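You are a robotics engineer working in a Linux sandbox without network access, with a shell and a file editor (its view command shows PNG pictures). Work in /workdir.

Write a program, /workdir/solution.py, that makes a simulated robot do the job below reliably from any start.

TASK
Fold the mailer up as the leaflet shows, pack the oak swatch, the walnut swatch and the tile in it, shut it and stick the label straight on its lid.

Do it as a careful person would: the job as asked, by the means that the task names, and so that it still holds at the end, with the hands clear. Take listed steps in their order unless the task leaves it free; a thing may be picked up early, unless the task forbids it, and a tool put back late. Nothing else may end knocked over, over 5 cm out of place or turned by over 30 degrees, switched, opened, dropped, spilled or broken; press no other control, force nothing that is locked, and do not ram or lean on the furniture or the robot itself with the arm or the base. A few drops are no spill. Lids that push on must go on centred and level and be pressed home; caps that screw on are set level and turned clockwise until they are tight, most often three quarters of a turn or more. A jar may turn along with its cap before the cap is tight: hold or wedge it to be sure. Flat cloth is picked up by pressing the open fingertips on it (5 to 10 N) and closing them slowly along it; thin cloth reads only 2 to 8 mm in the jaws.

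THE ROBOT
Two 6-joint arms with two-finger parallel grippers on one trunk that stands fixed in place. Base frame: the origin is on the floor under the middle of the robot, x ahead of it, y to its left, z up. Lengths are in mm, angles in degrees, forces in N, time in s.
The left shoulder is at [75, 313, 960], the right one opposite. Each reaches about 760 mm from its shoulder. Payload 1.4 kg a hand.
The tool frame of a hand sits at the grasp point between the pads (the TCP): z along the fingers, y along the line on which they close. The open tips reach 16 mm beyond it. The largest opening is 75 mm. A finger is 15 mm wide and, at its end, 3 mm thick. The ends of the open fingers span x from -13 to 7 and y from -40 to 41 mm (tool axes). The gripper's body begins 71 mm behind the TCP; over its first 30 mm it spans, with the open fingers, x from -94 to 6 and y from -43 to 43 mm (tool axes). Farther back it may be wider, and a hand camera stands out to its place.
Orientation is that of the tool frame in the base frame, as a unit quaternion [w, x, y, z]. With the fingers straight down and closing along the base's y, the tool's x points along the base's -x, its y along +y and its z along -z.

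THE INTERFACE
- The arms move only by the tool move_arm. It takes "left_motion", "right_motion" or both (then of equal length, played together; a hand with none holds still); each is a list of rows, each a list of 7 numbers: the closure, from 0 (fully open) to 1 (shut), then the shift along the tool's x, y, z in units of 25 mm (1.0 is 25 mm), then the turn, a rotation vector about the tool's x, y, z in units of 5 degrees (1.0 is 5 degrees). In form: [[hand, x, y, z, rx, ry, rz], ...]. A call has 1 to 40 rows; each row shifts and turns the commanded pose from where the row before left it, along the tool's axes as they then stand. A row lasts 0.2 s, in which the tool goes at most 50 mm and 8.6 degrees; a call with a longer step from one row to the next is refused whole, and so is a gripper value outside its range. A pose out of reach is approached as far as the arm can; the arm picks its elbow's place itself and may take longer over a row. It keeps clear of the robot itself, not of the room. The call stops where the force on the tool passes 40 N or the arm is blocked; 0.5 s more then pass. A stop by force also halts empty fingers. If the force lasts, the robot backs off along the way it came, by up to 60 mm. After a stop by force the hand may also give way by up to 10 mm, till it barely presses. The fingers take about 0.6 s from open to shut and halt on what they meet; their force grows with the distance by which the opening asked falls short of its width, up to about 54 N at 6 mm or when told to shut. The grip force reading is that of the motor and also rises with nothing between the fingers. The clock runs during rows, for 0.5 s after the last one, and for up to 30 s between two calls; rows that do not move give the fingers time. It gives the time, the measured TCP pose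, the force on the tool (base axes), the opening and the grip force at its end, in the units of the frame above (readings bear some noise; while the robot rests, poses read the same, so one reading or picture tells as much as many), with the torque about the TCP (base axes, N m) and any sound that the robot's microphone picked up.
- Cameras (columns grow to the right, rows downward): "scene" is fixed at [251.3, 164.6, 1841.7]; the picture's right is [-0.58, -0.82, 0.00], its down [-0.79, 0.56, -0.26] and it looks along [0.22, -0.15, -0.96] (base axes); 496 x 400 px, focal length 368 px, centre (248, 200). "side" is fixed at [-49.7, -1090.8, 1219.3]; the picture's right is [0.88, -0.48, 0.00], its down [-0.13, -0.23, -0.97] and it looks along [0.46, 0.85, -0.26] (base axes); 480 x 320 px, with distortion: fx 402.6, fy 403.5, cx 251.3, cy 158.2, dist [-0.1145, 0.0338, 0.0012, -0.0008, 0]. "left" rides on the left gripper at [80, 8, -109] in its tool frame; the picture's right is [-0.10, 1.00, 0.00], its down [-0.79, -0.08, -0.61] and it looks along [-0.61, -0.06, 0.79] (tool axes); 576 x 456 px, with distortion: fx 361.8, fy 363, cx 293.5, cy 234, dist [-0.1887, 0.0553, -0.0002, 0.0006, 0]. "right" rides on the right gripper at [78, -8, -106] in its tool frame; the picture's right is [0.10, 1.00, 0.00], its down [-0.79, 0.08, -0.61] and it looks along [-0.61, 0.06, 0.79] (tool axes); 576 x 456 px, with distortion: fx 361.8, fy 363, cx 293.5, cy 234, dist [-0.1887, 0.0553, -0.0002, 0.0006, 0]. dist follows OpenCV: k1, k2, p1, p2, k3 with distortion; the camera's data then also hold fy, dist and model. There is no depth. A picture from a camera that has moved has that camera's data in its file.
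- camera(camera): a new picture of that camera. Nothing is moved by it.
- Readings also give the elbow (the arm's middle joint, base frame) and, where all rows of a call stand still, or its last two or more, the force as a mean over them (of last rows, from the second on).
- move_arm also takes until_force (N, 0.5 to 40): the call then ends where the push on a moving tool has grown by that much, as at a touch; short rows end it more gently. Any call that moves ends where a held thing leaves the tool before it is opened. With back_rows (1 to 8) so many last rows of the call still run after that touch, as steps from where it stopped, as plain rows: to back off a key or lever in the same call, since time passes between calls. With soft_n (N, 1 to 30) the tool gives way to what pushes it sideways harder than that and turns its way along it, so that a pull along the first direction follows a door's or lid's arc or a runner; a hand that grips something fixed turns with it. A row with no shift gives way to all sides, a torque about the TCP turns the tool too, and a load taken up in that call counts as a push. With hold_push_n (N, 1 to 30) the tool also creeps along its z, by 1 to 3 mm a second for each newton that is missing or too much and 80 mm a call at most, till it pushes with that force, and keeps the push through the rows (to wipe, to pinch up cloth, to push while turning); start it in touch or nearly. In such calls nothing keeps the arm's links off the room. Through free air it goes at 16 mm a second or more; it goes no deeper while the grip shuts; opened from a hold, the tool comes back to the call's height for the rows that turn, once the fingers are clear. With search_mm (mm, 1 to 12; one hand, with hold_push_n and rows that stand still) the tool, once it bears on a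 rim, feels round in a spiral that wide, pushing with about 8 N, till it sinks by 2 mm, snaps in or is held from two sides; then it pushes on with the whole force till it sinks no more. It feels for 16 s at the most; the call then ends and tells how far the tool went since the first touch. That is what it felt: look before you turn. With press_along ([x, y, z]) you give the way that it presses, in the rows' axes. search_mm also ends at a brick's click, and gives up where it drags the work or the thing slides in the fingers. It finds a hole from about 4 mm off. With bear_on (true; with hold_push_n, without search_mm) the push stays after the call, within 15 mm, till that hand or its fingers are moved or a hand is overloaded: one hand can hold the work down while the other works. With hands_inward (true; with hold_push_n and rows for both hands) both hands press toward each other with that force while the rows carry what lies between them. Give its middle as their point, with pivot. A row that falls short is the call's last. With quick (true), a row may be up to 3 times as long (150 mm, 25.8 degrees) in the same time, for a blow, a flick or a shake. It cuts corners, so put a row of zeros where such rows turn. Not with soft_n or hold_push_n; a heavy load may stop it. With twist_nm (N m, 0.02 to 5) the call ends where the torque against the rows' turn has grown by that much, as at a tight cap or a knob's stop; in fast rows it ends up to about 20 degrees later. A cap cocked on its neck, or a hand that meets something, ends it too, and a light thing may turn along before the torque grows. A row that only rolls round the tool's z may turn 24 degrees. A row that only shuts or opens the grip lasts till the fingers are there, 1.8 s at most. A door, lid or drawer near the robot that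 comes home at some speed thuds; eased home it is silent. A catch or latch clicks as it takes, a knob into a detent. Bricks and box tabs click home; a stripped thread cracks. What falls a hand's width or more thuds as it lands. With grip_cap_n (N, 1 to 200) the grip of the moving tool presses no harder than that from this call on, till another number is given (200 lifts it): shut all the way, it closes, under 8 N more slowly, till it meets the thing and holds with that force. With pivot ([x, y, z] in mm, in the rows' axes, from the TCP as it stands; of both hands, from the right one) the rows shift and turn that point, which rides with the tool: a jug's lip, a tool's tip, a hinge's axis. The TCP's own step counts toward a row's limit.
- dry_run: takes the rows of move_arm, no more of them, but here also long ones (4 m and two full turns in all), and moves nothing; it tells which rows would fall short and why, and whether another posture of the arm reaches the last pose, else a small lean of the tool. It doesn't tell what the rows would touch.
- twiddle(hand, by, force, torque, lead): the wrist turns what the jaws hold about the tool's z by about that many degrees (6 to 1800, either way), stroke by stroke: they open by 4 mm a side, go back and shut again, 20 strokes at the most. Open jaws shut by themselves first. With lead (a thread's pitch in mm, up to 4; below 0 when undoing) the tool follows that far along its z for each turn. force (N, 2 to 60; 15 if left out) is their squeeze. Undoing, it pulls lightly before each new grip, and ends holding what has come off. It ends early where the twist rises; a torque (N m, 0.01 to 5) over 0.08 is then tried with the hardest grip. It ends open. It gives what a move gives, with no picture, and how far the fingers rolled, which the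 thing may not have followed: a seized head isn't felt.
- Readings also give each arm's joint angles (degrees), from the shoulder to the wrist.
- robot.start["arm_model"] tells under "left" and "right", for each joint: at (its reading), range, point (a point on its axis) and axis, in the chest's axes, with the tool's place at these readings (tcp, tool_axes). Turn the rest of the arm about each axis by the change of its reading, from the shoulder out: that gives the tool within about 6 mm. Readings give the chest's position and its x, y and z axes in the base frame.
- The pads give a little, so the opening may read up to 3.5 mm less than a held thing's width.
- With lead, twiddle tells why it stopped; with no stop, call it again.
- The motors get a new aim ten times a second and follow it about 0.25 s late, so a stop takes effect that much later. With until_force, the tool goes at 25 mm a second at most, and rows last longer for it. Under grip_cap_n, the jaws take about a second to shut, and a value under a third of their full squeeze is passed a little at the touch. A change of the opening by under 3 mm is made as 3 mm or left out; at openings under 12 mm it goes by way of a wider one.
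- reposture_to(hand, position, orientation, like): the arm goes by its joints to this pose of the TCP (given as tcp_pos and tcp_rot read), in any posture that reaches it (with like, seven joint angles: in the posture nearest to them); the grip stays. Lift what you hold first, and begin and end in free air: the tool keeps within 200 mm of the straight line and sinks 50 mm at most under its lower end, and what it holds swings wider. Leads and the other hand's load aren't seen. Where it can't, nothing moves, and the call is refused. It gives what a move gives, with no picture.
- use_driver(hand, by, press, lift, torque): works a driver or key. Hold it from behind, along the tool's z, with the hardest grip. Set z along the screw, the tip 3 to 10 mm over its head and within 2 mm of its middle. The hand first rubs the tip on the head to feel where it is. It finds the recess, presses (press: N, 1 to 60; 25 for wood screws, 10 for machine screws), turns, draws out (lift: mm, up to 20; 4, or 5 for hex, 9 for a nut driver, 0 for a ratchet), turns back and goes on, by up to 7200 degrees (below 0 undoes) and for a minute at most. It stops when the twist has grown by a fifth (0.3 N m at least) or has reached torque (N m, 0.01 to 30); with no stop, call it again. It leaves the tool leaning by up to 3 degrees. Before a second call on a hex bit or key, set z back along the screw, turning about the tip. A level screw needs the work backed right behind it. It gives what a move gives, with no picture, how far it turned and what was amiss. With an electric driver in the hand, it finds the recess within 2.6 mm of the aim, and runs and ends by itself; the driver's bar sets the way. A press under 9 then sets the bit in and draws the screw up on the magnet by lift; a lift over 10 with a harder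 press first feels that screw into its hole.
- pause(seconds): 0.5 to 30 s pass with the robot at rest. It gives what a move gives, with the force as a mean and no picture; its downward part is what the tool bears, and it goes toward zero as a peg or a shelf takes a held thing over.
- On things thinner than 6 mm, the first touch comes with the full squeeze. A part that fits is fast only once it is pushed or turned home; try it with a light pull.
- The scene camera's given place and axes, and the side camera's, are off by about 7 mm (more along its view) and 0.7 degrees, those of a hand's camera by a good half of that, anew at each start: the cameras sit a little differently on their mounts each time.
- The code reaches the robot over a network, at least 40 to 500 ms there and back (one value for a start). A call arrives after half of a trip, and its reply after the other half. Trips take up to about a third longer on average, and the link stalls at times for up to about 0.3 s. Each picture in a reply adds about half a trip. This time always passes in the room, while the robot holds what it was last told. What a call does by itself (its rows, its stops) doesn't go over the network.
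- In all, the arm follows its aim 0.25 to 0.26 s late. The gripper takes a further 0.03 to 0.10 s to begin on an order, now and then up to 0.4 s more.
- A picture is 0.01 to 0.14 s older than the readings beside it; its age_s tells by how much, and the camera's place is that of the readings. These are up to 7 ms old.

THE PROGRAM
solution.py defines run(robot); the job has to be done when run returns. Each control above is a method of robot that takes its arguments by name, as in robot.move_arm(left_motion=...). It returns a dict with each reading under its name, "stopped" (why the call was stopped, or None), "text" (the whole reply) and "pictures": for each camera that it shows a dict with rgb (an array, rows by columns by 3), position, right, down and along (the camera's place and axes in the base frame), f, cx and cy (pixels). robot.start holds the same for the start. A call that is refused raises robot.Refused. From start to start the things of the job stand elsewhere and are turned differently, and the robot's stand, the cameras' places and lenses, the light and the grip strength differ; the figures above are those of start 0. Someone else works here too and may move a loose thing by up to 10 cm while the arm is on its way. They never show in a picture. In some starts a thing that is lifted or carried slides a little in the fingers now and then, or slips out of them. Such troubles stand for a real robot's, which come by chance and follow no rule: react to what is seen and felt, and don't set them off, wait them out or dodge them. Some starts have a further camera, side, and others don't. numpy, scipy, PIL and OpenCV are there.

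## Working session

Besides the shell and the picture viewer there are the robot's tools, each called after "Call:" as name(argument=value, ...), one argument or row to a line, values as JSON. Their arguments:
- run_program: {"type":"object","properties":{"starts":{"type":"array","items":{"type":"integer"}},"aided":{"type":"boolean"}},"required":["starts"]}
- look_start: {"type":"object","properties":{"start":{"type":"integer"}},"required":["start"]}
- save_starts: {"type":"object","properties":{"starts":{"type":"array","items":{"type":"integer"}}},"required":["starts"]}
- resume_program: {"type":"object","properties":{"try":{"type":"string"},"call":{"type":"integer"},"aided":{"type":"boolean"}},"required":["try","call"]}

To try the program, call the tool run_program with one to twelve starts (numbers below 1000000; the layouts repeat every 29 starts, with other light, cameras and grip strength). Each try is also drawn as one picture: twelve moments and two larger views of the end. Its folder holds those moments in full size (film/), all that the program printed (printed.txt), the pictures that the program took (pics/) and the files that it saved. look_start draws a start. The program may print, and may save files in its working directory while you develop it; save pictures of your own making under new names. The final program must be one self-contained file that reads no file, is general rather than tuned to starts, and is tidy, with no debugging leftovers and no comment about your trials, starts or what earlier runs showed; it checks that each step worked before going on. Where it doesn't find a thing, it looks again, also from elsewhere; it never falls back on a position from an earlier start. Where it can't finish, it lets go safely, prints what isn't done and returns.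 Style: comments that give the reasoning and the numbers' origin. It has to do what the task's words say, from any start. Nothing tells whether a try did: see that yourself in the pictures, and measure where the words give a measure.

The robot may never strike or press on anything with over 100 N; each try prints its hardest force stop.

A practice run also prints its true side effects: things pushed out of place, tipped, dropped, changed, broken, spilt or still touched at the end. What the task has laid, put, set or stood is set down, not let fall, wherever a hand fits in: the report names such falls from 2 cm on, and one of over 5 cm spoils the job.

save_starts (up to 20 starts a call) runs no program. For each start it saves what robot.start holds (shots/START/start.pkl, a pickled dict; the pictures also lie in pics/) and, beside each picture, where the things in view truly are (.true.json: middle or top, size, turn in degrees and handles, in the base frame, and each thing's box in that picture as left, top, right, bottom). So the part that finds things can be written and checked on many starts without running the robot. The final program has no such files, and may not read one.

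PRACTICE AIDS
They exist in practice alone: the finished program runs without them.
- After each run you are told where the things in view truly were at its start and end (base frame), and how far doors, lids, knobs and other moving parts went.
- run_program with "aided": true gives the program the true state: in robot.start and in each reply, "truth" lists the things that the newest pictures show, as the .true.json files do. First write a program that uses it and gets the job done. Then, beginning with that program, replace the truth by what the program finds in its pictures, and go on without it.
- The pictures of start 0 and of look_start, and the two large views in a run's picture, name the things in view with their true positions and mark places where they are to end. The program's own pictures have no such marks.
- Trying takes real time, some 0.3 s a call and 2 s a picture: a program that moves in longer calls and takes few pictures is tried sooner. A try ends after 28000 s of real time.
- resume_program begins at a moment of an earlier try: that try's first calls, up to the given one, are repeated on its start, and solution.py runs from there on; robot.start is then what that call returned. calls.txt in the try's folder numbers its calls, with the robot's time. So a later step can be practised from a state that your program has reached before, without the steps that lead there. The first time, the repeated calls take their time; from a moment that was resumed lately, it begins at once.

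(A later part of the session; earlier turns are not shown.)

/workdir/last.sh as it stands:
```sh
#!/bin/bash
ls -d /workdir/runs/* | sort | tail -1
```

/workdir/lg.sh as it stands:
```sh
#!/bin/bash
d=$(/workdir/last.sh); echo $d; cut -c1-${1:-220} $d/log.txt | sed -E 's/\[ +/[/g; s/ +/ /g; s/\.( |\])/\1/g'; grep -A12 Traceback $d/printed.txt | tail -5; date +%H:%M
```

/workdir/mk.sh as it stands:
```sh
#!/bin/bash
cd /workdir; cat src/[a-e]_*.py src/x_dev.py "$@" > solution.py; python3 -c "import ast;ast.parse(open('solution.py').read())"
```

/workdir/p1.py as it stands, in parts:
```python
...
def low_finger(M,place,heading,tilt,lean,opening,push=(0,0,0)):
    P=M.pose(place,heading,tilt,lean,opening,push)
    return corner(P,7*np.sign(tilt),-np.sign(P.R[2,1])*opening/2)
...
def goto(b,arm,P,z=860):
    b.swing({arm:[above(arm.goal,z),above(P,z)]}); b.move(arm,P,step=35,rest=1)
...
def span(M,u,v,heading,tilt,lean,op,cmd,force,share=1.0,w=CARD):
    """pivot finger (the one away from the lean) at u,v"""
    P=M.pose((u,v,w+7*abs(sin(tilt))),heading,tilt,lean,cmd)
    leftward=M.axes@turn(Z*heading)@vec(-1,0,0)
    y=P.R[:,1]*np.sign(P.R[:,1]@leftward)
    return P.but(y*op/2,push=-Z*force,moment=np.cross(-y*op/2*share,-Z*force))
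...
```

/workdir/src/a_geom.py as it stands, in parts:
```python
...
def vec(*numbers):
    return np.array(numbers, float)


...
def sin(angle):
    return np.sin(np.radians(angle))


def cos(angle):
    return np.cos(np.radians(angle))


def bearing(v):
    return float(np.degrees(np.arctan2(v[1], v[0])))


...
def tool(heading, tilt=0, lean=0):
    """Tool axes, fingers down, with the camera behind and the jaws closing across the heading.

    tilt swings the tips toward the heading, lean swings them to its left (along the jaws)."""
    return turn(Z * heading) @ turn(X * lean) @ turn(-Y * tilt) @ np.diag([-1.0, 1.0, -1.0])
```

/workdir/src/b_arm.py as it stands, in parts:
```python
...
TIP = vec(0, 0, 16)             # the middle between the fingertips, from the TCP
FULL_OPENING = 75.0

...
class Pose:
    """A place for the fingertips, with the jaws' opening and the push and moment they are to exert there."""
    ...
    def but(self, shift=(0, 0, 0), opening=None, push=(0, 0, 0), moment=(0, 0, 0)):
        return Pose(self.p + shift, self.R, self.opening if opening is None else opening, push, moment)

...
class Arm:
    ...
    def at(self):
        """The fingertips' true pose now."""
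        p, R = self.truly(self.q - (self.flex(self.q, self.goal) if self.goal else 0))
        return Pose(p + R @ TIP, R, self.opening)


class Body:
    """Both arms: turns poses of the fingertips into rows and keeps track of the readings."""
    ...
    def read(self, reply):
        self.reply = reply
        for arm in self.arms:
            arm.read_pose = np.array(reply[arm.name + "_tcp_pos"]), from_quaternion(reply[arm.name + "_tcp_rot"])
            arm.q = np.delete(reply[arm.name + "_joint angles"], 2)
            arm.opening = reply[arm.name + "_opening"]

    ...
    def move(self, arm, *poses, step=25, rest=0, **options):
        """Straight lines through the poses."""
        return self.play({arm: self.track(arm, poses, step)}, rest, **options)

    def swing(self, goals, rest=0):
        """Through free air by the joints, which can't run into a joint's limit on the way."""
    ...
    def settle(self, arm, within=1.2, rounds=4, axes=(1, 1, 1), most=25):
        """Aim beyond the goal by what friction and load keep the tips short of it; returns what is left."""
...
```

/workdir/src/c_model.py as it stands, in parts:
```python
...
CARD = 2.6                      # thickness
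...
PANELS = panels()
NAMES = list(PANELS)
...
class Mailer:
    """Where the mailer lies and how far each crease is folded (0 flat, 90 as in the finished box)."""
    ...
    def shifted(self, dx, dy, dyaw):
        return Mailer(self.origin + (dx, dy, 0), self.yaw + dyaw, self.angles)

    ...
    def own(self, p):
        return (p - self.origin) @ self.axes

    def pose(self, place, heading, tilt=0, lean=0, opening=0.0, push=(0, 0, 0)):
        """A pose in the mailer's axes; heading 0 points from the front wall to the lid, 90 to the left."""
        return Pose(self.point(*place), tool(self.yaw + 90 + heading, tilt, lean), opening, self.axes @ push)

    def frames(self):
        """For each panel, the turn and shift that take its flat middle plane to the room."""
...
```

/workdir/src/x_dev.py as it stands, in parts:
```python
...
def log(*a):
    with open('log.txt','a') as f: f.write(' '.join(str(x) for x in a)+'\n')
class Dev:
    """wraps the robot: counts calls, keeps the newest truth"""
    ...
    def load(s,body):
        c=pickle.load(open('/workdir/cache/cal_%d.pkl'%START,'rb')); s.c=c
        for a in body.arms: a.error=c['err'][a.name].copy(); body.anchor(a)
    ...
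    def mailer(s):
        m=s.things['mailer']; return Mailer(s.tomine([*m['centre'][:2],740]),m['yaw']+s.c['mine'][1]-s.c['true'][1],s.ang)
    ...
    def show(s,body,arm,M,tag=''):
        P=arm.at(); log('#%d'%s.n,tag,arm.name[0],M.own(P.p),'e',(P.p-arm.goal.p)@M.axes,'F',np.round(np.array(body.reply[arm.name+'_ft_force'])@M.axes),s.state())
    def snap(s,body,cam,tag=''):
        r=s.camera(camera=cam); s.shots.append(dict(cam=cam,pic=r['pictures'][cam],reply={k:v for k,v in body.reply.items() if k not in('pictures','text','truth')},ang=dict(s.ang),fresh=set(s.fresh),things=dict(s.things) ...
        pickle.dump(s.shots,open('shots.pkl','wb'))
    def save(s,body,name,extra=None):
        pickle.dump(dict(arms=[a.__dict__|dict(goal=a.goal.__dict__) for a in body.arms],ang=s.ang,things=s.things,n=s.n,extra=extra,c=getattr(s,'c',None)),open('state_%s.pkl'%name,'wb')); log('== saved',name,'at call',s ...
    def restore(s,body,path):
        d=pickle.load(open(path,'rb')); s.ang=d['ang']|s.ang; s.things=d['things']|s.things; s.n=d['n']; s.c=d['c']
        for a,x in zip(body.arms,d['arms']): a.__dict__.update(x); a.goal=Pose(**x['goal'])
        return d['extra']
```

Call:
resume_program(
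  try="021_start0",
  call=12,
  aided=true,
)

```text
start 0: the program ran to its end; ended at 103 s after 65 calls; force stops 0; side effects: none; picture: runs/027_start0/film.png
truly, at the start (base frame, mm): mailer middle [438.0, -3.0, 741.0], turned -88.0 degrees; oak swatch middle [640.0, 194.0, 748.0], turned 129.0 degrees; mailer inside top [442.0, -2.0, 743.0], turned -88.0 degrees; walnut swatch middle [683.0, 360.0, 748.0], turned 10.0 degrees; tile middle [446.0, 298.0, 748.0], turned 61.0 degrees; label middle [642.0, -330.0, 815.0], turned -105.0 degrees; mailer front wall middle [350.0, -5.0, 741.0], turned to -0.0 degrees (shut 90.0, open 0.0); mailer right front ear middle [355.0, -120.0, 741.0], turned to -0.0 degrees (shut 90.0, open 0.0); mailer left front ear middle [348.0, 110.0, 741.0], turned to -0.0 degrees (shut 90.0, open 0.0); mailer right outer wall middle [442.0, -127.0, 741.0], turned to -0.0 degrees (shut 90.0, open 0.0); mailer right wall top middle [443.0, -162.0, 741.0], turned to 0.0 degrees (shut 90.0, open 0.0); mailer right inner wall middle [444.0, -197.0, 741.0], turned to 0.0 degrees (shut 90.0, open 0.0); mailer left outer wall middle [434.0, 122.0, 741.0], turned to -0.0 degrees (shut 90.0, open 0.0); mailer back wall middle [526.0, 0.0, 741.0], turned to -0.0 degrees (shut 90.0, open 0.0); mailer right back ear middle [528.0, -115.0, 741.0], turned to 0.0 degrees (shut 90.0, open 0.0); mailer left wall top middle [433.0, 157.0, 741.0], turned to 0.0 degrees (shut 90.0, open 0.0)
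truly, at the end (base frame, mm): mailer middle [490.0, 1.0, 742.0], turned -93.0 degrees; oak swatch middle [640.0, 194.0, 748.0], turned 129.0 degrees; mailer inside top [494.0, 1.0, 743.0], turned -93.0 degrees; walnut swatch middle [683.0, 360.0, 748.0], turned 10.0 degrees; tile middle [446.0, 298.0, 748.0], turned 61.0 degrees; label middle [642.0, -330.0, 815.0], turned -105.0 degrees; mailer right outer wall middle [484.0, -124.0, 741.0], turned to -0.0 degrees (shut 90.0, open 0.0); mailer right wall top middle [483.0, -159.0, 742.0], turned to 0.5 degrees (shut 90.0, open 0.0); mailer right inner wall middle [481.0, -193.0, 742.0], turned to 0.0 degrees (shut 90.0, open 0.0); mailer right front ear middle [398.0, -110.0, 742.0], turned to 0.2 degrees (shut 90.0, open 0.0); mailer right back ear middle [571.0, -118.0, 742.0], turned to 0.2 degrees (shut 90.0, open 0.0); mailer front wall middle [403.0, 5.0, 742.0], turned to 0.2 degrees (shut 90.0, open 0.0); mailer back wall middle [578.0, -3.0, 742.0], turned to -0.0 degrees (shut 90.0, open 0.0); mailer right lid wing middle [660.0, -113.0, 742.0], turned to 0.2 degrees (shut 90.0, open 0.0); mailer lid middle [665.0, -7.0, 741.0], turned to 0.0 degrees (shut 90.0, open 0.0); mailer left outer wall middle [496.0, 126.0, 742.0], turned to 0.0 degrees (shut 90.0, open 0.0)
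truly, parts that move: mailer front wall turns from 90 (shut) to 0 (open) degrees: -0 at the start, -0 to 0.2 on the way, 0.2 at the end; mailer right front ear turns from 90 (shut) to 0 (open) degrees: -0 at the start, -0 to 0.2 on the way, 0.2 at the end; mailer left front ear turns from 90 (shut) to 0 (open) degrees: -0 at the start, -0 to -0 on the way, 0 at the end; mailer right outer wall turns from 90 (shut) to 0 (open) degrees: -0 at the start, -0 to 0.3 on the way, -0 at the end; mailer right wall top turns from 90 (shut) to 0 (open) degrees: 0 at the start, 0 to 0.5 on the way, 0.5 at the end; mailer right inner wall turns from 90 (shut) to 0 (open) degrees: 0 at the start, 0 to 0 on the way, 0 at the end; mailer left outer wall turns from 90 (shut) to 0 (open) degrees: -0 at the start, -0 to 0.2 on the way, 0 at the end; mailer back wall turns from 90 (shut) to 0 (open) degrees: -0 at the start, -0 to -0 on the way, -0 at the end
```

```bash
cd /workdir && ./lg.sh
```

```text
/workdir/runs/027_start0
d 10 60 8 hand [5 -32.9 0.6] -0.1 blank [1.5 -19 0 ] 1.0
d 10 60 16 hand [-5.6 30.7 -0.6] 0.6 blank [-1.5 22 0 ] -1.0
d 25 60 8 hand [3.6 -36.6 0.6] 0.1 blank [1.5 -22 0 ] 1.0
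d 25 60 16 hand [-4.1 31.7 -0.4] -0.3 blank [2.2 22 0 ] 0.0
r 10 75 12 hand [0.7 5.2 0.1] 20.3 blank [-0.3 0 0 ] 1.0
r 25 75 12 hand [3.4 -0.5 -0.2] -20.6 blank [1.5 -1 0 ] -2.0
r 25 75 6 hand [-5.7 -8.2 -0.2] 19.6 blank [1 1 0] 0.0
o 20 75 12 hand [3.9 0.1 -0.4] 339.4 blank [0.2 0.3 0 ] -4.0
00:08
```

```bash
cd /workdir && cat >> p1.py <<'E'
def say(robot,b,A,M,t): robot.show(b,A,M,'%s op%.1f g%.1f'%(t,A.opening,b.reply[A.name+'_finger_force']))
def wall_pose(M,u,r,a,tilt,op,off=0,push=(0,0,0)):
    """tool in the plane of the front wall at angle a, tips r from the crease, off toward the inside; heading 90"""
    return M.pose((u,-56.5-r*cos(a)+off*sin(a),1.3+r*sin(a)+off*cos(a)),90,tilt,a-90,op,push)
E
cat > e16.py <<'E'

def run(robot):
    robot=Dev(robot); b=Body(robot); robot.restore(b,'/workdir/runs/021_start0/state_on.pkl'); M=robot.mailer(); L,R=b.arms
    l0=-2; F=24; cap=20; T=33
    f=lambda lean,op=75,cmd=75,force=0,share=1,v=-46.5:span(M,55,v,90,T,lean,op,cmd,force,share)
    goto(b,R,f(l0).but(Z*6)); b.settle(R)
    b.move(R,f(l0,force=3,share=.5),f(l0,force=15,share=.6),step=4,rest=1)
    b.move(R,f(l0,71,30,15,.6),rest=5,grip_cap_n=7); say(robot,b,R,M,'grip')
    b.move(R,f(l0,70,30,F,.7),f(l0,70,30,F,.7),f(15,70,30,F),f(31,69,30,F),rest=0,grip_cap_n=cap); say(robot,b,R,M,'top')
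    b.move(R,f(20,70,30,10),f(14,70,30,0),f(14,70,75,0),f(14,70,75,0).but(Z*30),rest=1); robot.snap(b,'right'); say(robot,b,R,M,'off')
    robot.save(b,'lifted')
    g=lambda v,z,op,lean=-45:low_finger(M,(55,v,z),90,T,lean,op)
    b.move(R,g(-135,25,45),g(-130,4,45),rest=1); b.settle(R)
    b.move(R,g(-102,2,45),step=6,rest=1); b.settle(R); say(robot,b,R,M,'under')
    P=g(-102,3,4).but(opening=0)
    b.move(R,g(-102,2,25),P,step=6,rest=3,grip_cap_n=30); say(robot,b,R,M,'shut')
    o=M.own(R.at().p); log(o)
    for a in (60,90): b.move(R,wall_pose(M,o[0],42,a,T,0,push=(0,0,-3)),rest=2,grip_cap_n=200); say(robot,b,R,M,'a%d'%a)
    robot.snap(b,'scene'); robot.save(b,'pinched')
E
./mk.sh p1.py e16.py; python3 mock.py runs/021_start0/state_on.pkl
```

```text
mock ok, t=24
```

Call:
resume_program(
  try="021_start0",
  call=12,
  aided=true,
)

```text
start 0: the program ran to its end; ended at 45 s after 16 calls; force stops 0; side effects: fs box front is still touched; picture: runs/028_start0/film.png
truly, at the start (base frame, mm): mailer middle [438.0, -3.0, 741.0], turned -88.0 degrees; oak swatch middle [640.0, 194.0, 748.0], turned 129.0 degrees; mailer inside top [442.0, -2.0, 743.0], turned -88.0 degrees; walnut swatch middle [683.0, 360.0, 748.0], turned 10.0 degrees; tile middle [446.0, 298.0, 748.0], turned 61.0 degrees; label middle [642.0, -330.0, 815.0], turned -105.0 degrees; mailer front wall middle [350.0, -5.0, 741.0], turned to -0.0 degrees (shut 90.0, open 0.0); mailer right front ear middle [355.0, -120.0, 741.0], turned to -0.0 degrees (shut 90.0, open 0.0); mailer left front ear middle [348.0, 110.0, 741.0], turned to -0.0 degrees (shut 90.0, open 0.0); mailer right outer wall middle [442.0, -127.0, 741.0], turned to -0.0 degrees (shut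 90.0, open 0.0); mailer right wall top middle [443.0, -162.0, 741.0], turned to 0.0 degrees (shut 90.0, open 0.0); mailer right inner wall middle [444.0, -197.0, 741.0], turned to 0.0 degrees (shut 90.0, open 0.0); mailer left outer wall middle [434.0, 122.0, 741.0], turned to -0.0 degrees (shut 90.0, open 0.0); mailer back wall middle [526.0, 0.0, 741.0], turned to -0.0 degrees (shut 90.0, open 0.0); mailer right back ear middle [528.0, -115.0, 741.0], turned to 0.0 degrees (shut 90.0, open 0.0); mailer left wall top middle [433.0, 157.0, 741.0], turned to 0.0 degrees (shut 90.0, open 0.0)
truly, at the end (base frame, mm): mailer middle [498.0, 9.0, 741.0], turned -89.0 degrees; oak swatch middle [640.0, 194.0, 748.0], turned 129.0 degrees; mailer inside top [502.0, 9.0, 743.0], turned -89.0 degrees; walnut swatch middle [683.0, 360.0, 748.0], turned 10.0 degrees; tile middle [446.0, 298.0, 748.0], turned 61.0 degrees; label middle [642.0, -330.0, 815.0], turned -105.0 degrees; mailer right front ear middle [439.0, -107.0, 771.0], turned to 0.4 degrees (shut 90.0, open 0.0); mailer front wall middle [438.0, 8.0, 773.0], turned to 83.9 degrees (shut 90.0, open 0.0); mailer right outer wall middle [499.0, -116.0, 742.0], turned to 0.1 degrees (shut 90.0, open 0.0); mailer right wall top middle [499.0, -151.0, 742.0], turned to -0.1 degrees (shut 90.0, open 0.0); mailer right inner wall middle [500.0, -186.0, 742.0], turned to -0.0 degrees (shut 90.0, open 0.0); mailer right back ear middle [585.0, -105.0, 742.0], turned to 0.1 degrees (shut 90.0, open 0.0); mailer back wall middle [586.0, 9.0, 742.0], turned to -0.0 degrees (shut 90.0, open 0.0); mailer left front ear middle [437.0, 123.0, 771.0], turned to 0.0 degrees (shut 90.0, open 0.0); mailer left outer wall middle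 [496.0, 134.0, 742.0], turned to 0.0 degrees (shut 90.0, open 0.0); mailer left wall top middle [496.0, 168.0, 742.0], turned to -0.0 degrees (shut 90.0, open 0.0)
truly, parts that move: mailer front wall turns from 90 (shut) to 0 (open) degrees: -0 at the start, -0 to 83.9 on the way, 83.9 at the end; mailer right front ear turns from 90 (shut) to 0 (open) degrees: -0 at the start, -0 to 0.4 on the way, 0.4 at the end; mailer left front ear turns from 90 (shut) to 0 (open) degrees: -0 at the start, -0 to -0 on the way, 0 at the end; mailer right outer wall turns from 90 (shut) to 0 (open) degrees: -0 at the start, -0 to 0.5 on the way, 0.1 at the end; mailer right wall top turns from 90 (shut) to 0 (open) degrees: 0 at the start, -0.1 to 0 on the way, -0.1 at the end; mailer right inner wall turns from 90 (shut) to 0 (open) degrees: 0 at the start, 0 to 0 on the way, -0 at the end; mailer left outer wall turns from 90 (shut) to 0 (open) degrees: -0 at the start, -0 to 0.2 on the way, 0 at the end; mailer back wall turns from 90 (shut) to 0 (open) degrees: -0 at the start, -0 to -0 on the way, -0 at the end
```

```bash
cd /workdir && ./lg.sh
```

```text
/workdir/runs/028_start0
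#17 grip op67.7 g9.9 r [58.1 -83 5 ] e [3.1 -1.1 -0.2] F [1 -2 17] | 474 -2 742 y-89 t0
#18 top op62.0 g8.3 r [55.8 -80.4 26 ] e [0.8 -4.3 1.8] F [1 -3 27] F=35 | 474 -2 741 y-89 t0
#20 off op74.9 g0.0 r [53.4 -83.5 38.3] e [-1.6 -3 -6.6] F [1 -0 -1] F=13 | 478 1 742 y-89 t0
== saved lifted at call 20 t 33.0
#24 under op44.9 g0.1 r [48.7 -87.8 20.4] e [-0.4 1 -0.2] F [-0 -0 0] F=13 | 479 1 742 y-89 t0
#25 shut op7.7 g26.7 r [47.6 -97.8 13.9] e [-1.5 5.5 6.8] F [2 -2 4] F=17 | 484 1 742 y-90 t0
[47.6 -97.8 13.9]
#26 a60 op2.4 g54.1 r [43.1 -66.4 45.2] e [-4.6 11.1 7.5] F [0 -2 2] F=54 | 495 7 741 y-90 t0
#27 a90 op2.2 g54.1 r [41.9 -39.6 55.7] e [-5.8 16.9 12.4] F [1 -1 7] F=84 | 498 9 741 y-89 t0
== saved pinched at call 28 t 45.3
00:11
```

```bash
cd /workdir && cat >> src/c_model.py <<'E'


class Crease:
    """Places and hand poses about one crease. Angles count from the panel's flat position.

    facing (1 or -1) says whether the hand faces along the crease's u or v, or against it."""

    def __init__(self, mailer, name, facing=1):
        parent, point, away, _ = PANELS[name]
        R, t = (each[NAMES.index(parent)] for each in mailer.frames())
        self.origin, self.out, self.up = R @ (*point, 0) + t, R @ (*away, 0), R[:, 2]
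        self.along = R @ (abs(away[1]), abs(away[0]), 0)
        self.ahead, self.axis = facing * self.along, np.cross(self.out, self.up)

    def radial(self, angle):
        return cos(angle) * self.out + sin(angle) * self.up

    def flat(self, along, out, up=0.0):
        return self.origin + along * self.along + out * self.out + up * self.up

    def polar(self, along, radius, angle, inward=0.0):
        return self.flat(along, 0) + radius * self.radial(angle) + inward * self.radial(angle + 90)

    def own(self, p):
        """Along the crease, distance from it and angle about it."""
        along, out, up = (p - self.origin) @ np.array([self.along, self.out, self.up]).T
        return vec(along, np.hypot(out, up), bearing((out, up)))

    def pose(self, p, angle, tilt, opening=0.0, finger=0, push=(0, 0, 0)):
        """Fingers parallel to the panel at that angle, pointing at the crease and tilted ahead.

        At p is the leading corner of the inner fingertip (finger 1), of the outer one (-1) or between them."""
        z = cos(tilt) * -self.radial(angle) + sin(tilt) * self.ahead
        x = cos(tilt) * -self.ahead - sin(tilt) * self.radial(angle)
        to_finger = finger * opening / 2 * self.radial(angle + 90)
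        return Pose(p - to_finger - TIP_HALF * np.sign(tilt) * x, np.array([x, np.cross(z, x), z]).T, opening,
                    push, np.cross(to_finger, push))
E
python3 - <<'E'
s=open('/workdir/src/b_arm.py').read()
s=s.replace("FULL_OPENING = 75.0","TIP_HALF = 7.0                  # half a fingertip's width\nFULL_OPENING = 75.0")
open('/workdir/src/b_arm.py','w').write(s)
E
cat > p2.py <<'E'

def home(arm): return Pose((290,arm.side*360,930),tool(-arm.side*20,10),0)
def above(P,z=880): return P.but(Z*max(0,z-P.p[2]))
def goto(b,arm,P,z=860):
    b.swing({arm:[above(arm.goal,z),above(P,z)]}); b.move(arm,P,step=35,rest=1)
def gohome(b,arm,z=860): b.swing({arm:[above(arm.goal,z),home(arm)]})
def hold(b,arm,M,u,v,heading,tilt,opening,force=20,lean=0):
    P=M.pose((u,v,CARD+7*sin(tilt)+opening/2*abs(sin(lean))),heading,tilt,lean,opening)
    goto(b,arm,P.but(Z*6)); b.settle(arm)
    b.move(arm,P.but(push=-Z*3),P.but(push=-Z*force),step=4,rest=1)
def unhold(b,arm,up=110):
    P=arm.goal.but(); b.move(arm,P,P.but(Z*10),step=5); b.move(arm,P.but(Z*up),step=35)
def say(robot,b,A,M,t): robot.show(b,A,M,'%s op%.1f g%.1f'%(t,A.opening,b.reply[A.name+'_finger_force']))
def look(robot,b):
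    robot.snap(b,'scene'); return robot.mailer()
def span_lift(robot,b,A,M,name,facing,t,tilt,depth):
    C=Crease(M,name,facing)
    def f(angle,op,cmd,force,share=1.):
        P=C.pose(C.flat(t,depth+3.5-75,CARD/2),angle,tilt,op,1,-Z*force); P.opening=cmd; P.moment*=share; return P
    goto(b,A,f(88,75,75,0).but(Z*6)); b.settle(A)
    b.move(A,f(88,75,75,3,.5),f(88,75,75,15,.6),step=4,rest=1)
    b.move(A,f(88,71,30,15,.6),rest=5,grip_cap_n=7); say(robot,b,A,M,'grip')
    b.move(A,f(88,70,30,24,.7),f(88,70,30,24,.7),f(105,70,30,24),f(121,69,30,24),grip_cap_n=20); say(robot,b,A,M,'top')
    b.move(A,f(110,70,30,10),f(104,70,30,0),f(104,70,75,0),f(104,70,75,0).but(Z*30),rest=1)
def scoop(robot,b,A,M,name,facing,t,tilt,depth):
    C=Crease(M,name,facing)
    g=lambda out,z,op:C.pose(C.flat(t,out,z-CARD/2),45,tilt,op,-1)
    b.move(A,g(depth+16,25,45),g(depth+12,4,45),rest=1); b.settle(A)
    b.move(A,g(depth-17,2,45),step=6,rest=1); b.settle(A); say(robot,b,A,M,'under')
    b.move(A,g(depth-17,2,25),g(depth-17,6,4).but(opening=0),step=6,rest=2,grip_cap_n=200); say(robot,b,A,M,'shut')
    b.move(A,*[C.pose(C.polar(t,depth-16,a),a,tilt) for a in (60,80,95)],rest=1); say(robot,b,A,M,'up')
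def carried(P,M,N,lift=0):
    R=N.axes@M.axes.T; return Pose(N.origin+R@(P.p-M.origin)+Z*lift,R@P.R,P.opening)
def between(M,N,t): return Mailer(M.origin+(N.origin-M.origin)*t,M.yaw+(N.yaw-M.yaw)*t,M.angles)
E
cat > e17.py <<'E'

def run(robot):
    robot=Dev(robot); b=Body(robot); robot.load(b); L,R=b.arms
    b.swing({L:[home(L)],R:[home(R)]}); M=look(robot,b)
    span_lift(robot,b,L,M,'front',1,-45,33,62.5); robot.snap(b,'left'); M=robot.mailer(); say(robot,b,L,M,'lifted')
    scoop(robot,b,L,M,'front',1,-45,33,62.5); M=look(robot,b); robot.save(b,'pinched')
    N=Mailer((410,-50,M.origin[2]),0); P=L.at().but(opening=0)
    b.move(L,*[carried(P,M,between(M,N,t),z) for t,z in((0,40),(.25,50),(.5,50),(.75,50),(1,40),(1,0))],step=20,rest=1); b.settle(L); M=look(robot,b); say(robot,b,L,M,'carried')
    C=Crease(M,'front',1); o=C.own(L.at().p); log(o)
    for a in (125,155): b.move(L,C.pose(C.polar(o[0],o[1]-4,a),a,33,push=-Z*4),rest=1); say(robot,b,L,M,'a%d'%a)
    b.move(L,C.pose(C.polar(o[0],o[1]-4,95),95,33),rest=1); say(robot,b,L,M,'back')
    b.move(L,L.goal.but(opening=40),L.goal.but(Z*40,40)); gohome(b,L); M=look(robot,b); say(robot,b,L,M,'off'); robot.save(b,'front')
E
./mk.sh p2.py e17.py; python3 mock.py 0
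```

```text
#12 carried op0.0 g0.1 l [ 91.2 -76.4  51.5] e [0.1 0.  0.1] F [-1.  0. -1.]  | 438 -3 741 y-88 t0
[91.2 54.  68.4]
         ~~~~~~~~^^^
  File "/workdir/solution.py", line 858, in run
    for a in (125,155): b.move(L,C.pose(C.polar(o[0],o[1]-4,a),a,33,push=-Z*4),rest=1); say(robot,b,L,M,'a%d'%a)
                        ~~~~~~^^^^^^^^^^^^^^^^^^^^^^^^^^^^^^^^^^^^^^^^^^^^^^^^^^^^^^^^
  File "/workdir/solution.py", line 293, in move
    return self.play({arm: self.track(arm, poses, step)}, rest, **options)
                           ~~~~~~~~~~^^^^^^^^^^^^^^^^^^
  File "/workdir/solution.py", line 270, in track
    raise Trouble("the %s hand can't reach %s" % (arm.name, np.round(pose.p)))
<run_path>.Trouble: the left hand can't reach [ 415. -106.  790.]
```

```bash
cd /workdir && python3 - <<'E'
s=open('p2.py').read()
s=s.replace('''def look(robot,b):
    robot.snap(b,'scene'); return robot.mailer()''','''def look(robot,b,expect=None):
    robot.snap(b,'scene'); return expect if expect and 'mock' in os.getcwd() else robot.mailer()''')
open('p2.py','w').write(s)
s=open('e17.py').read()
s=s.replace("b.settle(L); M=look(robot,b); say","b.settle(L); M=look(robot,b,N); say")
open('e17.py','w').write(s)
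E
./mk.sh p2.py e17.py; python3 mock.py 0
```

```text
mock ok, t=42
```

Call:
run_program(
  starts=[0],
  aided=true,
)

```text
start 0: the program crashed; ended at 38 s after 24 calls; force stops 0; side effects: none; picture: runs/029_start0/film.png
truly, at the start (base frame, mm): mailer middle [438.0, -3.0, 741.0], turned -88.0 degrees; oak swatch middle [640.0, 194.0, 748.0], turned 129.0 degrees; mailer inside top [442.0, -2.0, 743.0], turned -88.0 degrees; walnut swatch middle [683.0, 360.0, 748.0], turned 10.0 degrees; tile middle [446.0, 298.0, 748.0], turned 61.0 degrees; label middle [642.0, -330.0, 815.0], turned -105.0 degrees; mailer front wall middle [350.0, -5.0, 741.0], turned to -0.0 degrees (shut 90.0, open 0.0); mailer right front ear middle [355.0, -120.0, 741.0], turned to -0.0 degrees (shut 90.0, open 0.0); mailer left front ear middle [348.0, 110.0, 741.0], turned to -0.0 degrees (shut 90.0, open 0.0); mailer right outer wall middle [442.0, -127.0, 741.0], turned to -0.0 degrees (shut 90.0, open 0.0); mailer right wall top middle [443.0, -162.0, 741.0], turned to 0.0 degrees (shut 90.0, open 0.0); mailer right inner wall middle [444.0, -197.0, 741.0], turned to 0.0 degrees (shut 90.0, open 0.0); mailer left outer wall middle [434.0, 122.0, 741.0], turned to -0.0 degrees (shut 90.0, open 0.0); mailer back wall middle [526.0, 0.0, 741.0], turned to -0.0 degrees (shut 90.0, open 0.0); mailer right back ear middle [528.0, -115.0, 741.0], turned to 0.0 degrees (shut 90.0, open 0.0); mailer left wall top middle [433.0, 157.0, 741.0], turned to 0.0 degrees (shut 90.0, open 0.0)
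truly, at the end (base frame, mm): mailer middle [468.0, -3.0, 742.0], turned -90.0 degrees; oak swatch middle [640.0, 194.0, 748.0], turned 129.0 degrees; mailer inside top [472.0, -3.0, 743.0], turned -90.0 degrees; walnut swatch middle [683.0, 360.0, 748.0], turned 10.0 degrees; tile middle [446.0, 298.0, 748.0], turned 61.0 degrees; label middle [642.0, -330.0, 815.0], turned -105.0 degrees; mailer right front ear middle [382.0, -118.0, 747.0], turned to 0.0 degrees (shut 90.0, open 0.0); mailer right outer wall middle [468.0, -128.0, 742.0], turned to 0.0 degrees (shut 90.0, open 0.0); mailer right wall top middle [468.0, -163.0, 742.0], turned to -0.0 degrees (shut 90.0, open 0.0); mailer front wall middle [380.0, -3.0, 747.0], turned to 10.0 degrees (shut 90.0, open 0.0); mailer right inner wall middle [468.0, -197.0, 742.0], turned to -0.0 degrees (shut 90.0, open 0.0); mailer right back ear middle [555.0, -118.0, 742.0], turned to 0.0 degrees (shut 90.0, open 0.0); mailer back wall middle [556.0, -3.0, 742.0], turned to -0.3 degrees (shut 90.0, open 0.0); mailer left front ear middle [381.0, 112.0, 747.0], turned to 0.0 degrees (shut 90.0, open 0.0); mailer left outer wall middle [467.0, 122.0, 742.0], turned to 0.1 degrees (shut 90.0, open 0.0); mailer right lid wing middle [643.0, -108.0, 742.0], turned to 0.0 degrees (shut 90.0, open 0.0)
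truly, parts that move: mailer front wall turns from 90 (shut) to 0 (open) degrees: -0 at the start, -0 to 34.1 on the way, 10 at the end; mailer right front ear turns from 90 (shut) to 0 (open) degrees: -0 at the start, -0 to -0 on the way, 0 at the end; mailer left front ear turns from 90 (shut) to 0 (open) degrees: -0 at the start, -0 to -0 on the way, 0 at the end; mailer right outer wall turns from 90 (shut) to 0 (open) degrees: -0 at the start, -0 to 0.1 on the way, 0 at the end; mailer right wall top turns from 90 (shut) to 0 (open) degrees: 0 at the start, 0 to 0 on the way, -0 at the end; mailer right inner wall turns from 90 (shut) to 0 (open) degrees: 0 at the start, 0 to 0 on the way, -0 at the end; mailer left outer wall turns from 90 (shut) to 0 (open) degrees: -0 at the start, -0 to 0.1 on the way, 0.1 at the end; mailer back wall turns from 90 (shut) to 0 (open) degrees: -0 at the start, -0.3 to -0 on the way, -0.3 at the end
Traceback (most recent call last):
  File "solution.py", line 858, in run
    for a in (125,155): b.move(L,C.pose(C.polar(o[0],o[1]-4,a),a,33,push=-Z*4),rest=1); say(robot,b,L,M,'a%d'%a)
                        ~~~~~~^^^^^^^^^^^^^^^^^^^^^^^^^^^^^^^^^^^^^^^^^^^^^^^^^^^^^^^^
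  File "solution.py", line 293, in move
    return self.play({arm: self.track(arm, poses, step)}, rest, **options)
                           ~~~~~~~~~~^^^^^^^^^^^^^^^^^^
  File "solution.py", line 270, in track
    raise Trouble("the %s hand can't reach %s" % (arm.name, np.round(pose.p)))
<run_path>.Trouble: the left hand can't reach [ 432. -137.  800.]
```

```bash
cd /workdir && ./lg.sh
```

```text
/workdir/runs/029_start0
#8 grip op63.6 g10.8 l [-41.4 -84.7 5.2] e [-2.3 -1.6 -0 ] F [-0 -2 16] | 437 -2 742 y-88 t0
#9 top op59.3 g14.4 l [-39 -81.6 26.5] e [0.1 -6.5 2.9] F [-1 1 25] F=34 | 437 -2 741 y-88 t0
#11 lifted op74.8 g0.1 l [-38.7 -82.5 41.6] e [0.5 -1 -3.2] F [-0 1 -1] F=13 | 439 -3 742 y-88 t0
#18 under op44.8 g0.0 l [-39.9 -88.1 20.1] e [-0.8 0.7 -0.5] F [0 0 -0] F=13 | 445 -3 741 y-89 t0
#19 shut op0.0 g41.4 l [-38.6 -99.9 11.3] e [0.5 3.4 1.2] F [-0 2 1] F=10 | 468 -3 742 y-90 t0
#20 up op0.0 g41.6 l [-39.4 -51.4 52.4] e [-0.3 0.7 1 ] F [-1 -2 1] F=10 | 468 -3 742 y-90 t0
== saved pinched at call 21 t 31.6
#24 carried op0.0 g41.6 l [124.1 -101.2 53.2] e [0.7 0.1 0.8] F [-1 -0 0] F=10 | 468 -3 742 y-90 t0
[124.1 68.5 49.2]
  File "solution.py", line 293, in move
    return self.play({arm: self.track(arm, poses, step)}, rest, **options)
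                           ~~~~~~~~~~^^^^^^^^^^^^^^^^^^
  File "solution.py", line 270, in track
    raise Trouble("the %s hand can't reach %s" % (arm.name, np.round(pose.p)))
00:13
```

```bash
cd /workdir && python3 - <<'E'
s=open('p2.py').read()
old=s[s.index('def scoop'):s.index('def carried')]
new='''def scoop(robot,b,A,M,name,facing,t,tilt,depth):
    C=Crease(M,name,facing)
    g=lambda out,z,op:C.pose(C.flat(t,out,z-CARD/2),42,tilt,op,-1)
    b.move(A,g(depth+18,25,30),g(depth+14,4,30),rest=1); b.settle(A)
    b.move(A,g(depth-22,1,30),step=6,rest=1); say(robot,b,A,M,'under')
    P=A.goal.but(opening=0)
    b.move(A,P,rest=6,grip_cap_n=7); say(robot,b,A,M,'shut')
    C=Crease(M.shifted(*(C.out*-14)[:2],0),name,facing)
    b.move(A,*[C.pose(C.polar(t,depth-18,a),a,tilt) for a in (45,60,80,95)],rest=1,grip_cap_n=200); say(robot,b,A,M,'up')
'''
s=s.replace(old,new)
open('p2.py','w').write(s)
s=open('e17.py').read()
s=s.replace("say(robot,b,L,M,'lifted')","say(robot,b,L,M,'lifted'); robot.save(b,'lifted')")
open('e17.py','w').write(s)
E
./mk.sh p2.py e17.py; python3 mock.py 0
```

```text
mock ok, t=42
```

Call:
run_program(
  starts=[0],
  aided=true,
)

```text
start 0: the program ran to its end; ended at 51 s after 29 calls; force stops 0; side effects: none; picture: runs/030_start0/film.png
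truly, at the start (base frame, mm): mailer middle [438.0, -3.0, 741.0], turned -88.0 degrees; oak swatch middle [640.0, 194.0, 748.0], turned 129.0 degrees; mailer inside top [442.0, -2.0, 743.0], turned -88.0 degrees; walnut swatch middle [683.0, 360.0, 748.0], turned 10.0 degrees; tile middle [446.0, 298.0, 748.0], turned 61.0 degrees; label middle [642.0, -330.0, 815.0], turned -105.0 degrees; mailer front wall middle [350.0, -5.0, 741.0], turned to -0.0 degrees (shut 90.0, open 0.0); mailer right front ear middle [355.0, -120.0, 741.0], turned to -0.0 degrees (shut 90.0, open 0.0); mailer left front ear middle [348.0, 110.0, 741.0], turned to -0.0 degrees (shut 90.0, open 0.0); mailer right outer wall middle [442.0, -127.0, 741.0], turned to -0.0 degrees (shut 90.0, open 0.0); mailer right wall top middle [443.0, -162.0, 741.0], turned to 0.0 degrees (shut 90.0, open 0.0); mailer right inner wall middle [444.0, -197.0, 741.0], turned to 0.0 degrees (shut 90.0, open 0.0); mailer left outer wall middle [434.0, 122.0, 741.0], turned to -0.0 degrees (shut 90.0, open 0.0); mailer back wall middle [526.0, 0.0, 741.0], turned to -0.0 degrees (shut 90.0, open 0.0); mailer right back ear middle [528.0, -115.0, 741.0], turned to 0.0 degrees (shut 90.0, open 0.0); mailer left wall top middle [433.0, 157.0, 741.0], turned to 0.0 degrees (shut 90.0, open 0.0)
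truly, at the end (base frame, mm): mailer middle [408.0, -53.0, 741.0], turned 1.0 degrees; oak swatch middle [605.0, 259.0, 748.0], turned 90.0 degrees; mailer inside top [408.0, -49.0, 743.0], turned 1.0 degrees; walnut swatch middle [683.0, 360.0, 748.0], turned 10.0 degrees; tile middle [446.0, 298.0, 748.0], turned 61.0 degrees; label middle [642.0, -330.0, 815.0], turned -105.0 degrees; mailer tuck flap middle [402.0, 204.0, 742.0], turned to 1.0 degrees (shut 90.0, open 0.0); mailer left front ear middle [295.0, -121.0, 770.0], turned to -1.1 degrees (shut 90.0, open 0.0); mailer left lid wing middle [298.0, 119.0, 742.0], turned to 0.8 degrees (shut 90.0, open 0.0); mailer front wall middle [409.0, -118.0, 772.0], turned to 74.6 degrees (shut 90.0, open 0.0); mailer lid middle [404.0, 121.0, 742.0], turned to -0.0 degrees (shut 90.0, open 0.0); mailer left outer wall middle [283.0, -56.0, 741.0], turned to -1.6 degrees (shut 90.0, open 0.0); mailer left wall top middle [248.0, -57.0, 740.0], turned to -0.0 degrees (shut 90.0, open 0.0); mailer left inner wall middle [214.0, -58.0, 739.0], turned to -0.0 degrees (shut 90.0, open 0.0); mailer right front ear middle [524.0, -115.0, 770.0], turned to -1.1 degrees (shut 90.0, open 0.0); mailer right lid wing middle [509.0, 124.0, 742.0], turned to 0.0 degrees (shut 90.0, open 0.0)
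truly, parts that move: mailer front wall turns from 90 (shut) to 0 (open) degrees: -0 at the start, -0 to 141 on the way, 74.6 at the end; mailer right front ear turns from 90 (shut) to 0 (open) degrees: -0 at the start, -7.6 to -0 on the way, -1.1 at the end; mailer left front ear turns from 90 (shut) to 0 (open) degrees: -0 at the start, -7.5 to -0 on the way, -1.1 at the end; mailer right outer wall turns from 90 (shut) to 0 (open) degrees: -0 at the start, -1.3 to -0 on the way, 0 at the end; mailer right wall top turns from 90 (shut) to 0 (open) degrees: 0 at the start, 0 to 0 on the way, -0 at the end; mailer right inner wall turns from 90 (shut) to 0 (open) degrees: 0 at the start, 0 to 0 on the way, 0 at the end; mailer left outer wall turns from 90 (shut) to 0 (open) degrees: -0 at the start, -1.8 to 0.8 on the way, -1.6 at the end; mailer back wall turns from 90 (shut) to 0 (open) degrees: -0 at the start, -0 to 5.8 on the way, 0 at the end
```

```bash
cd /workdir && ./lg.sh
```

```text
/workdir/runs/030_start0
#7 grip op64.7 g9.9 l [-41.4 -84.5 5.2] e [-2.3 -1.4 -0 ] F [-0 -1 16] | 437 -3 742 y-88 t0
#8 top op59.7 g8.3 l [-39.6 -80.3 27.3] e [-0.5 -5.2 3.7] F [-0 -3 26] F=34 | 437 -3 741 y-88 t0
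#10 lifted op74.8 g0.1 l [-38.5 -84.8 40.9] e [1.6 -3.3 -3.8] F [1 3 -2] F=13 | 439 -4 742 y-88 t0
== saved lifted at call 10 t 16.2
#14 under op29.8 g0.1 l [-42.1 -91.2 14.6] e [-3 -1.4 -0.1] F [-0 -2 2] F=13 | 446 -4 741 y-89 t0
#15 shut op6.8 g5.7 l [-42 -90.9 14.2] e [-2.9 -1.1 -0.5] F [0 -0 0] F=14 | 456 -4 742 y-89 t1
#16 up op2.3 g47.1 l [-38.3 -25.1 57.8] e [0.8 13.1 8.3] F [-2 -1 2] F=86 | 474 -8 742 y-88 t0
== saved pinched at call 17 t 30.1
#23 carried op2.1 g46.5 l [-46.1 -60.1 58.9] e [1.4 -1 1.1] F [2 -2 3] F=89 | 406 -44 742 y2 t1
[-46.1 57.7 86.4]
#24 a125 op2.1 g46.6 l [-43 -28.6 48.4] e [-2.8 -5.1 -0 ] F [0 2 6] F=124 | 405 -46 741 y2 t0
#25 a155 op2.9 g51.0 l [-43.9 -12 42 ] e [-3.7 -7.6 16.4] F [1 -2 6] F=141 B=6 RFe=-8 LFe=-8 Ro=-1 Lo=-2 | 404 -47 748 y1 t6
#26 back op2.0 g46.2 l [-41 -64.1 58.5] e [-0.7 -12.6 -0.1] F [-1 2 2] F=99 RFe=-1 LFe=-1 Lo=-2 | 409 -59 742 y3 t0
#29 off op0.0 g42.1 l [-121.3 417.3 185.5] e [0.2 -2.4 -0.4] F [-3 -2 -1] F=75 RFe=-1 LFe=-1 Lo=-2 tuck=1 | 408 -53 741 y1 t0
== saved front at call 29 t 50.9
00:15
```

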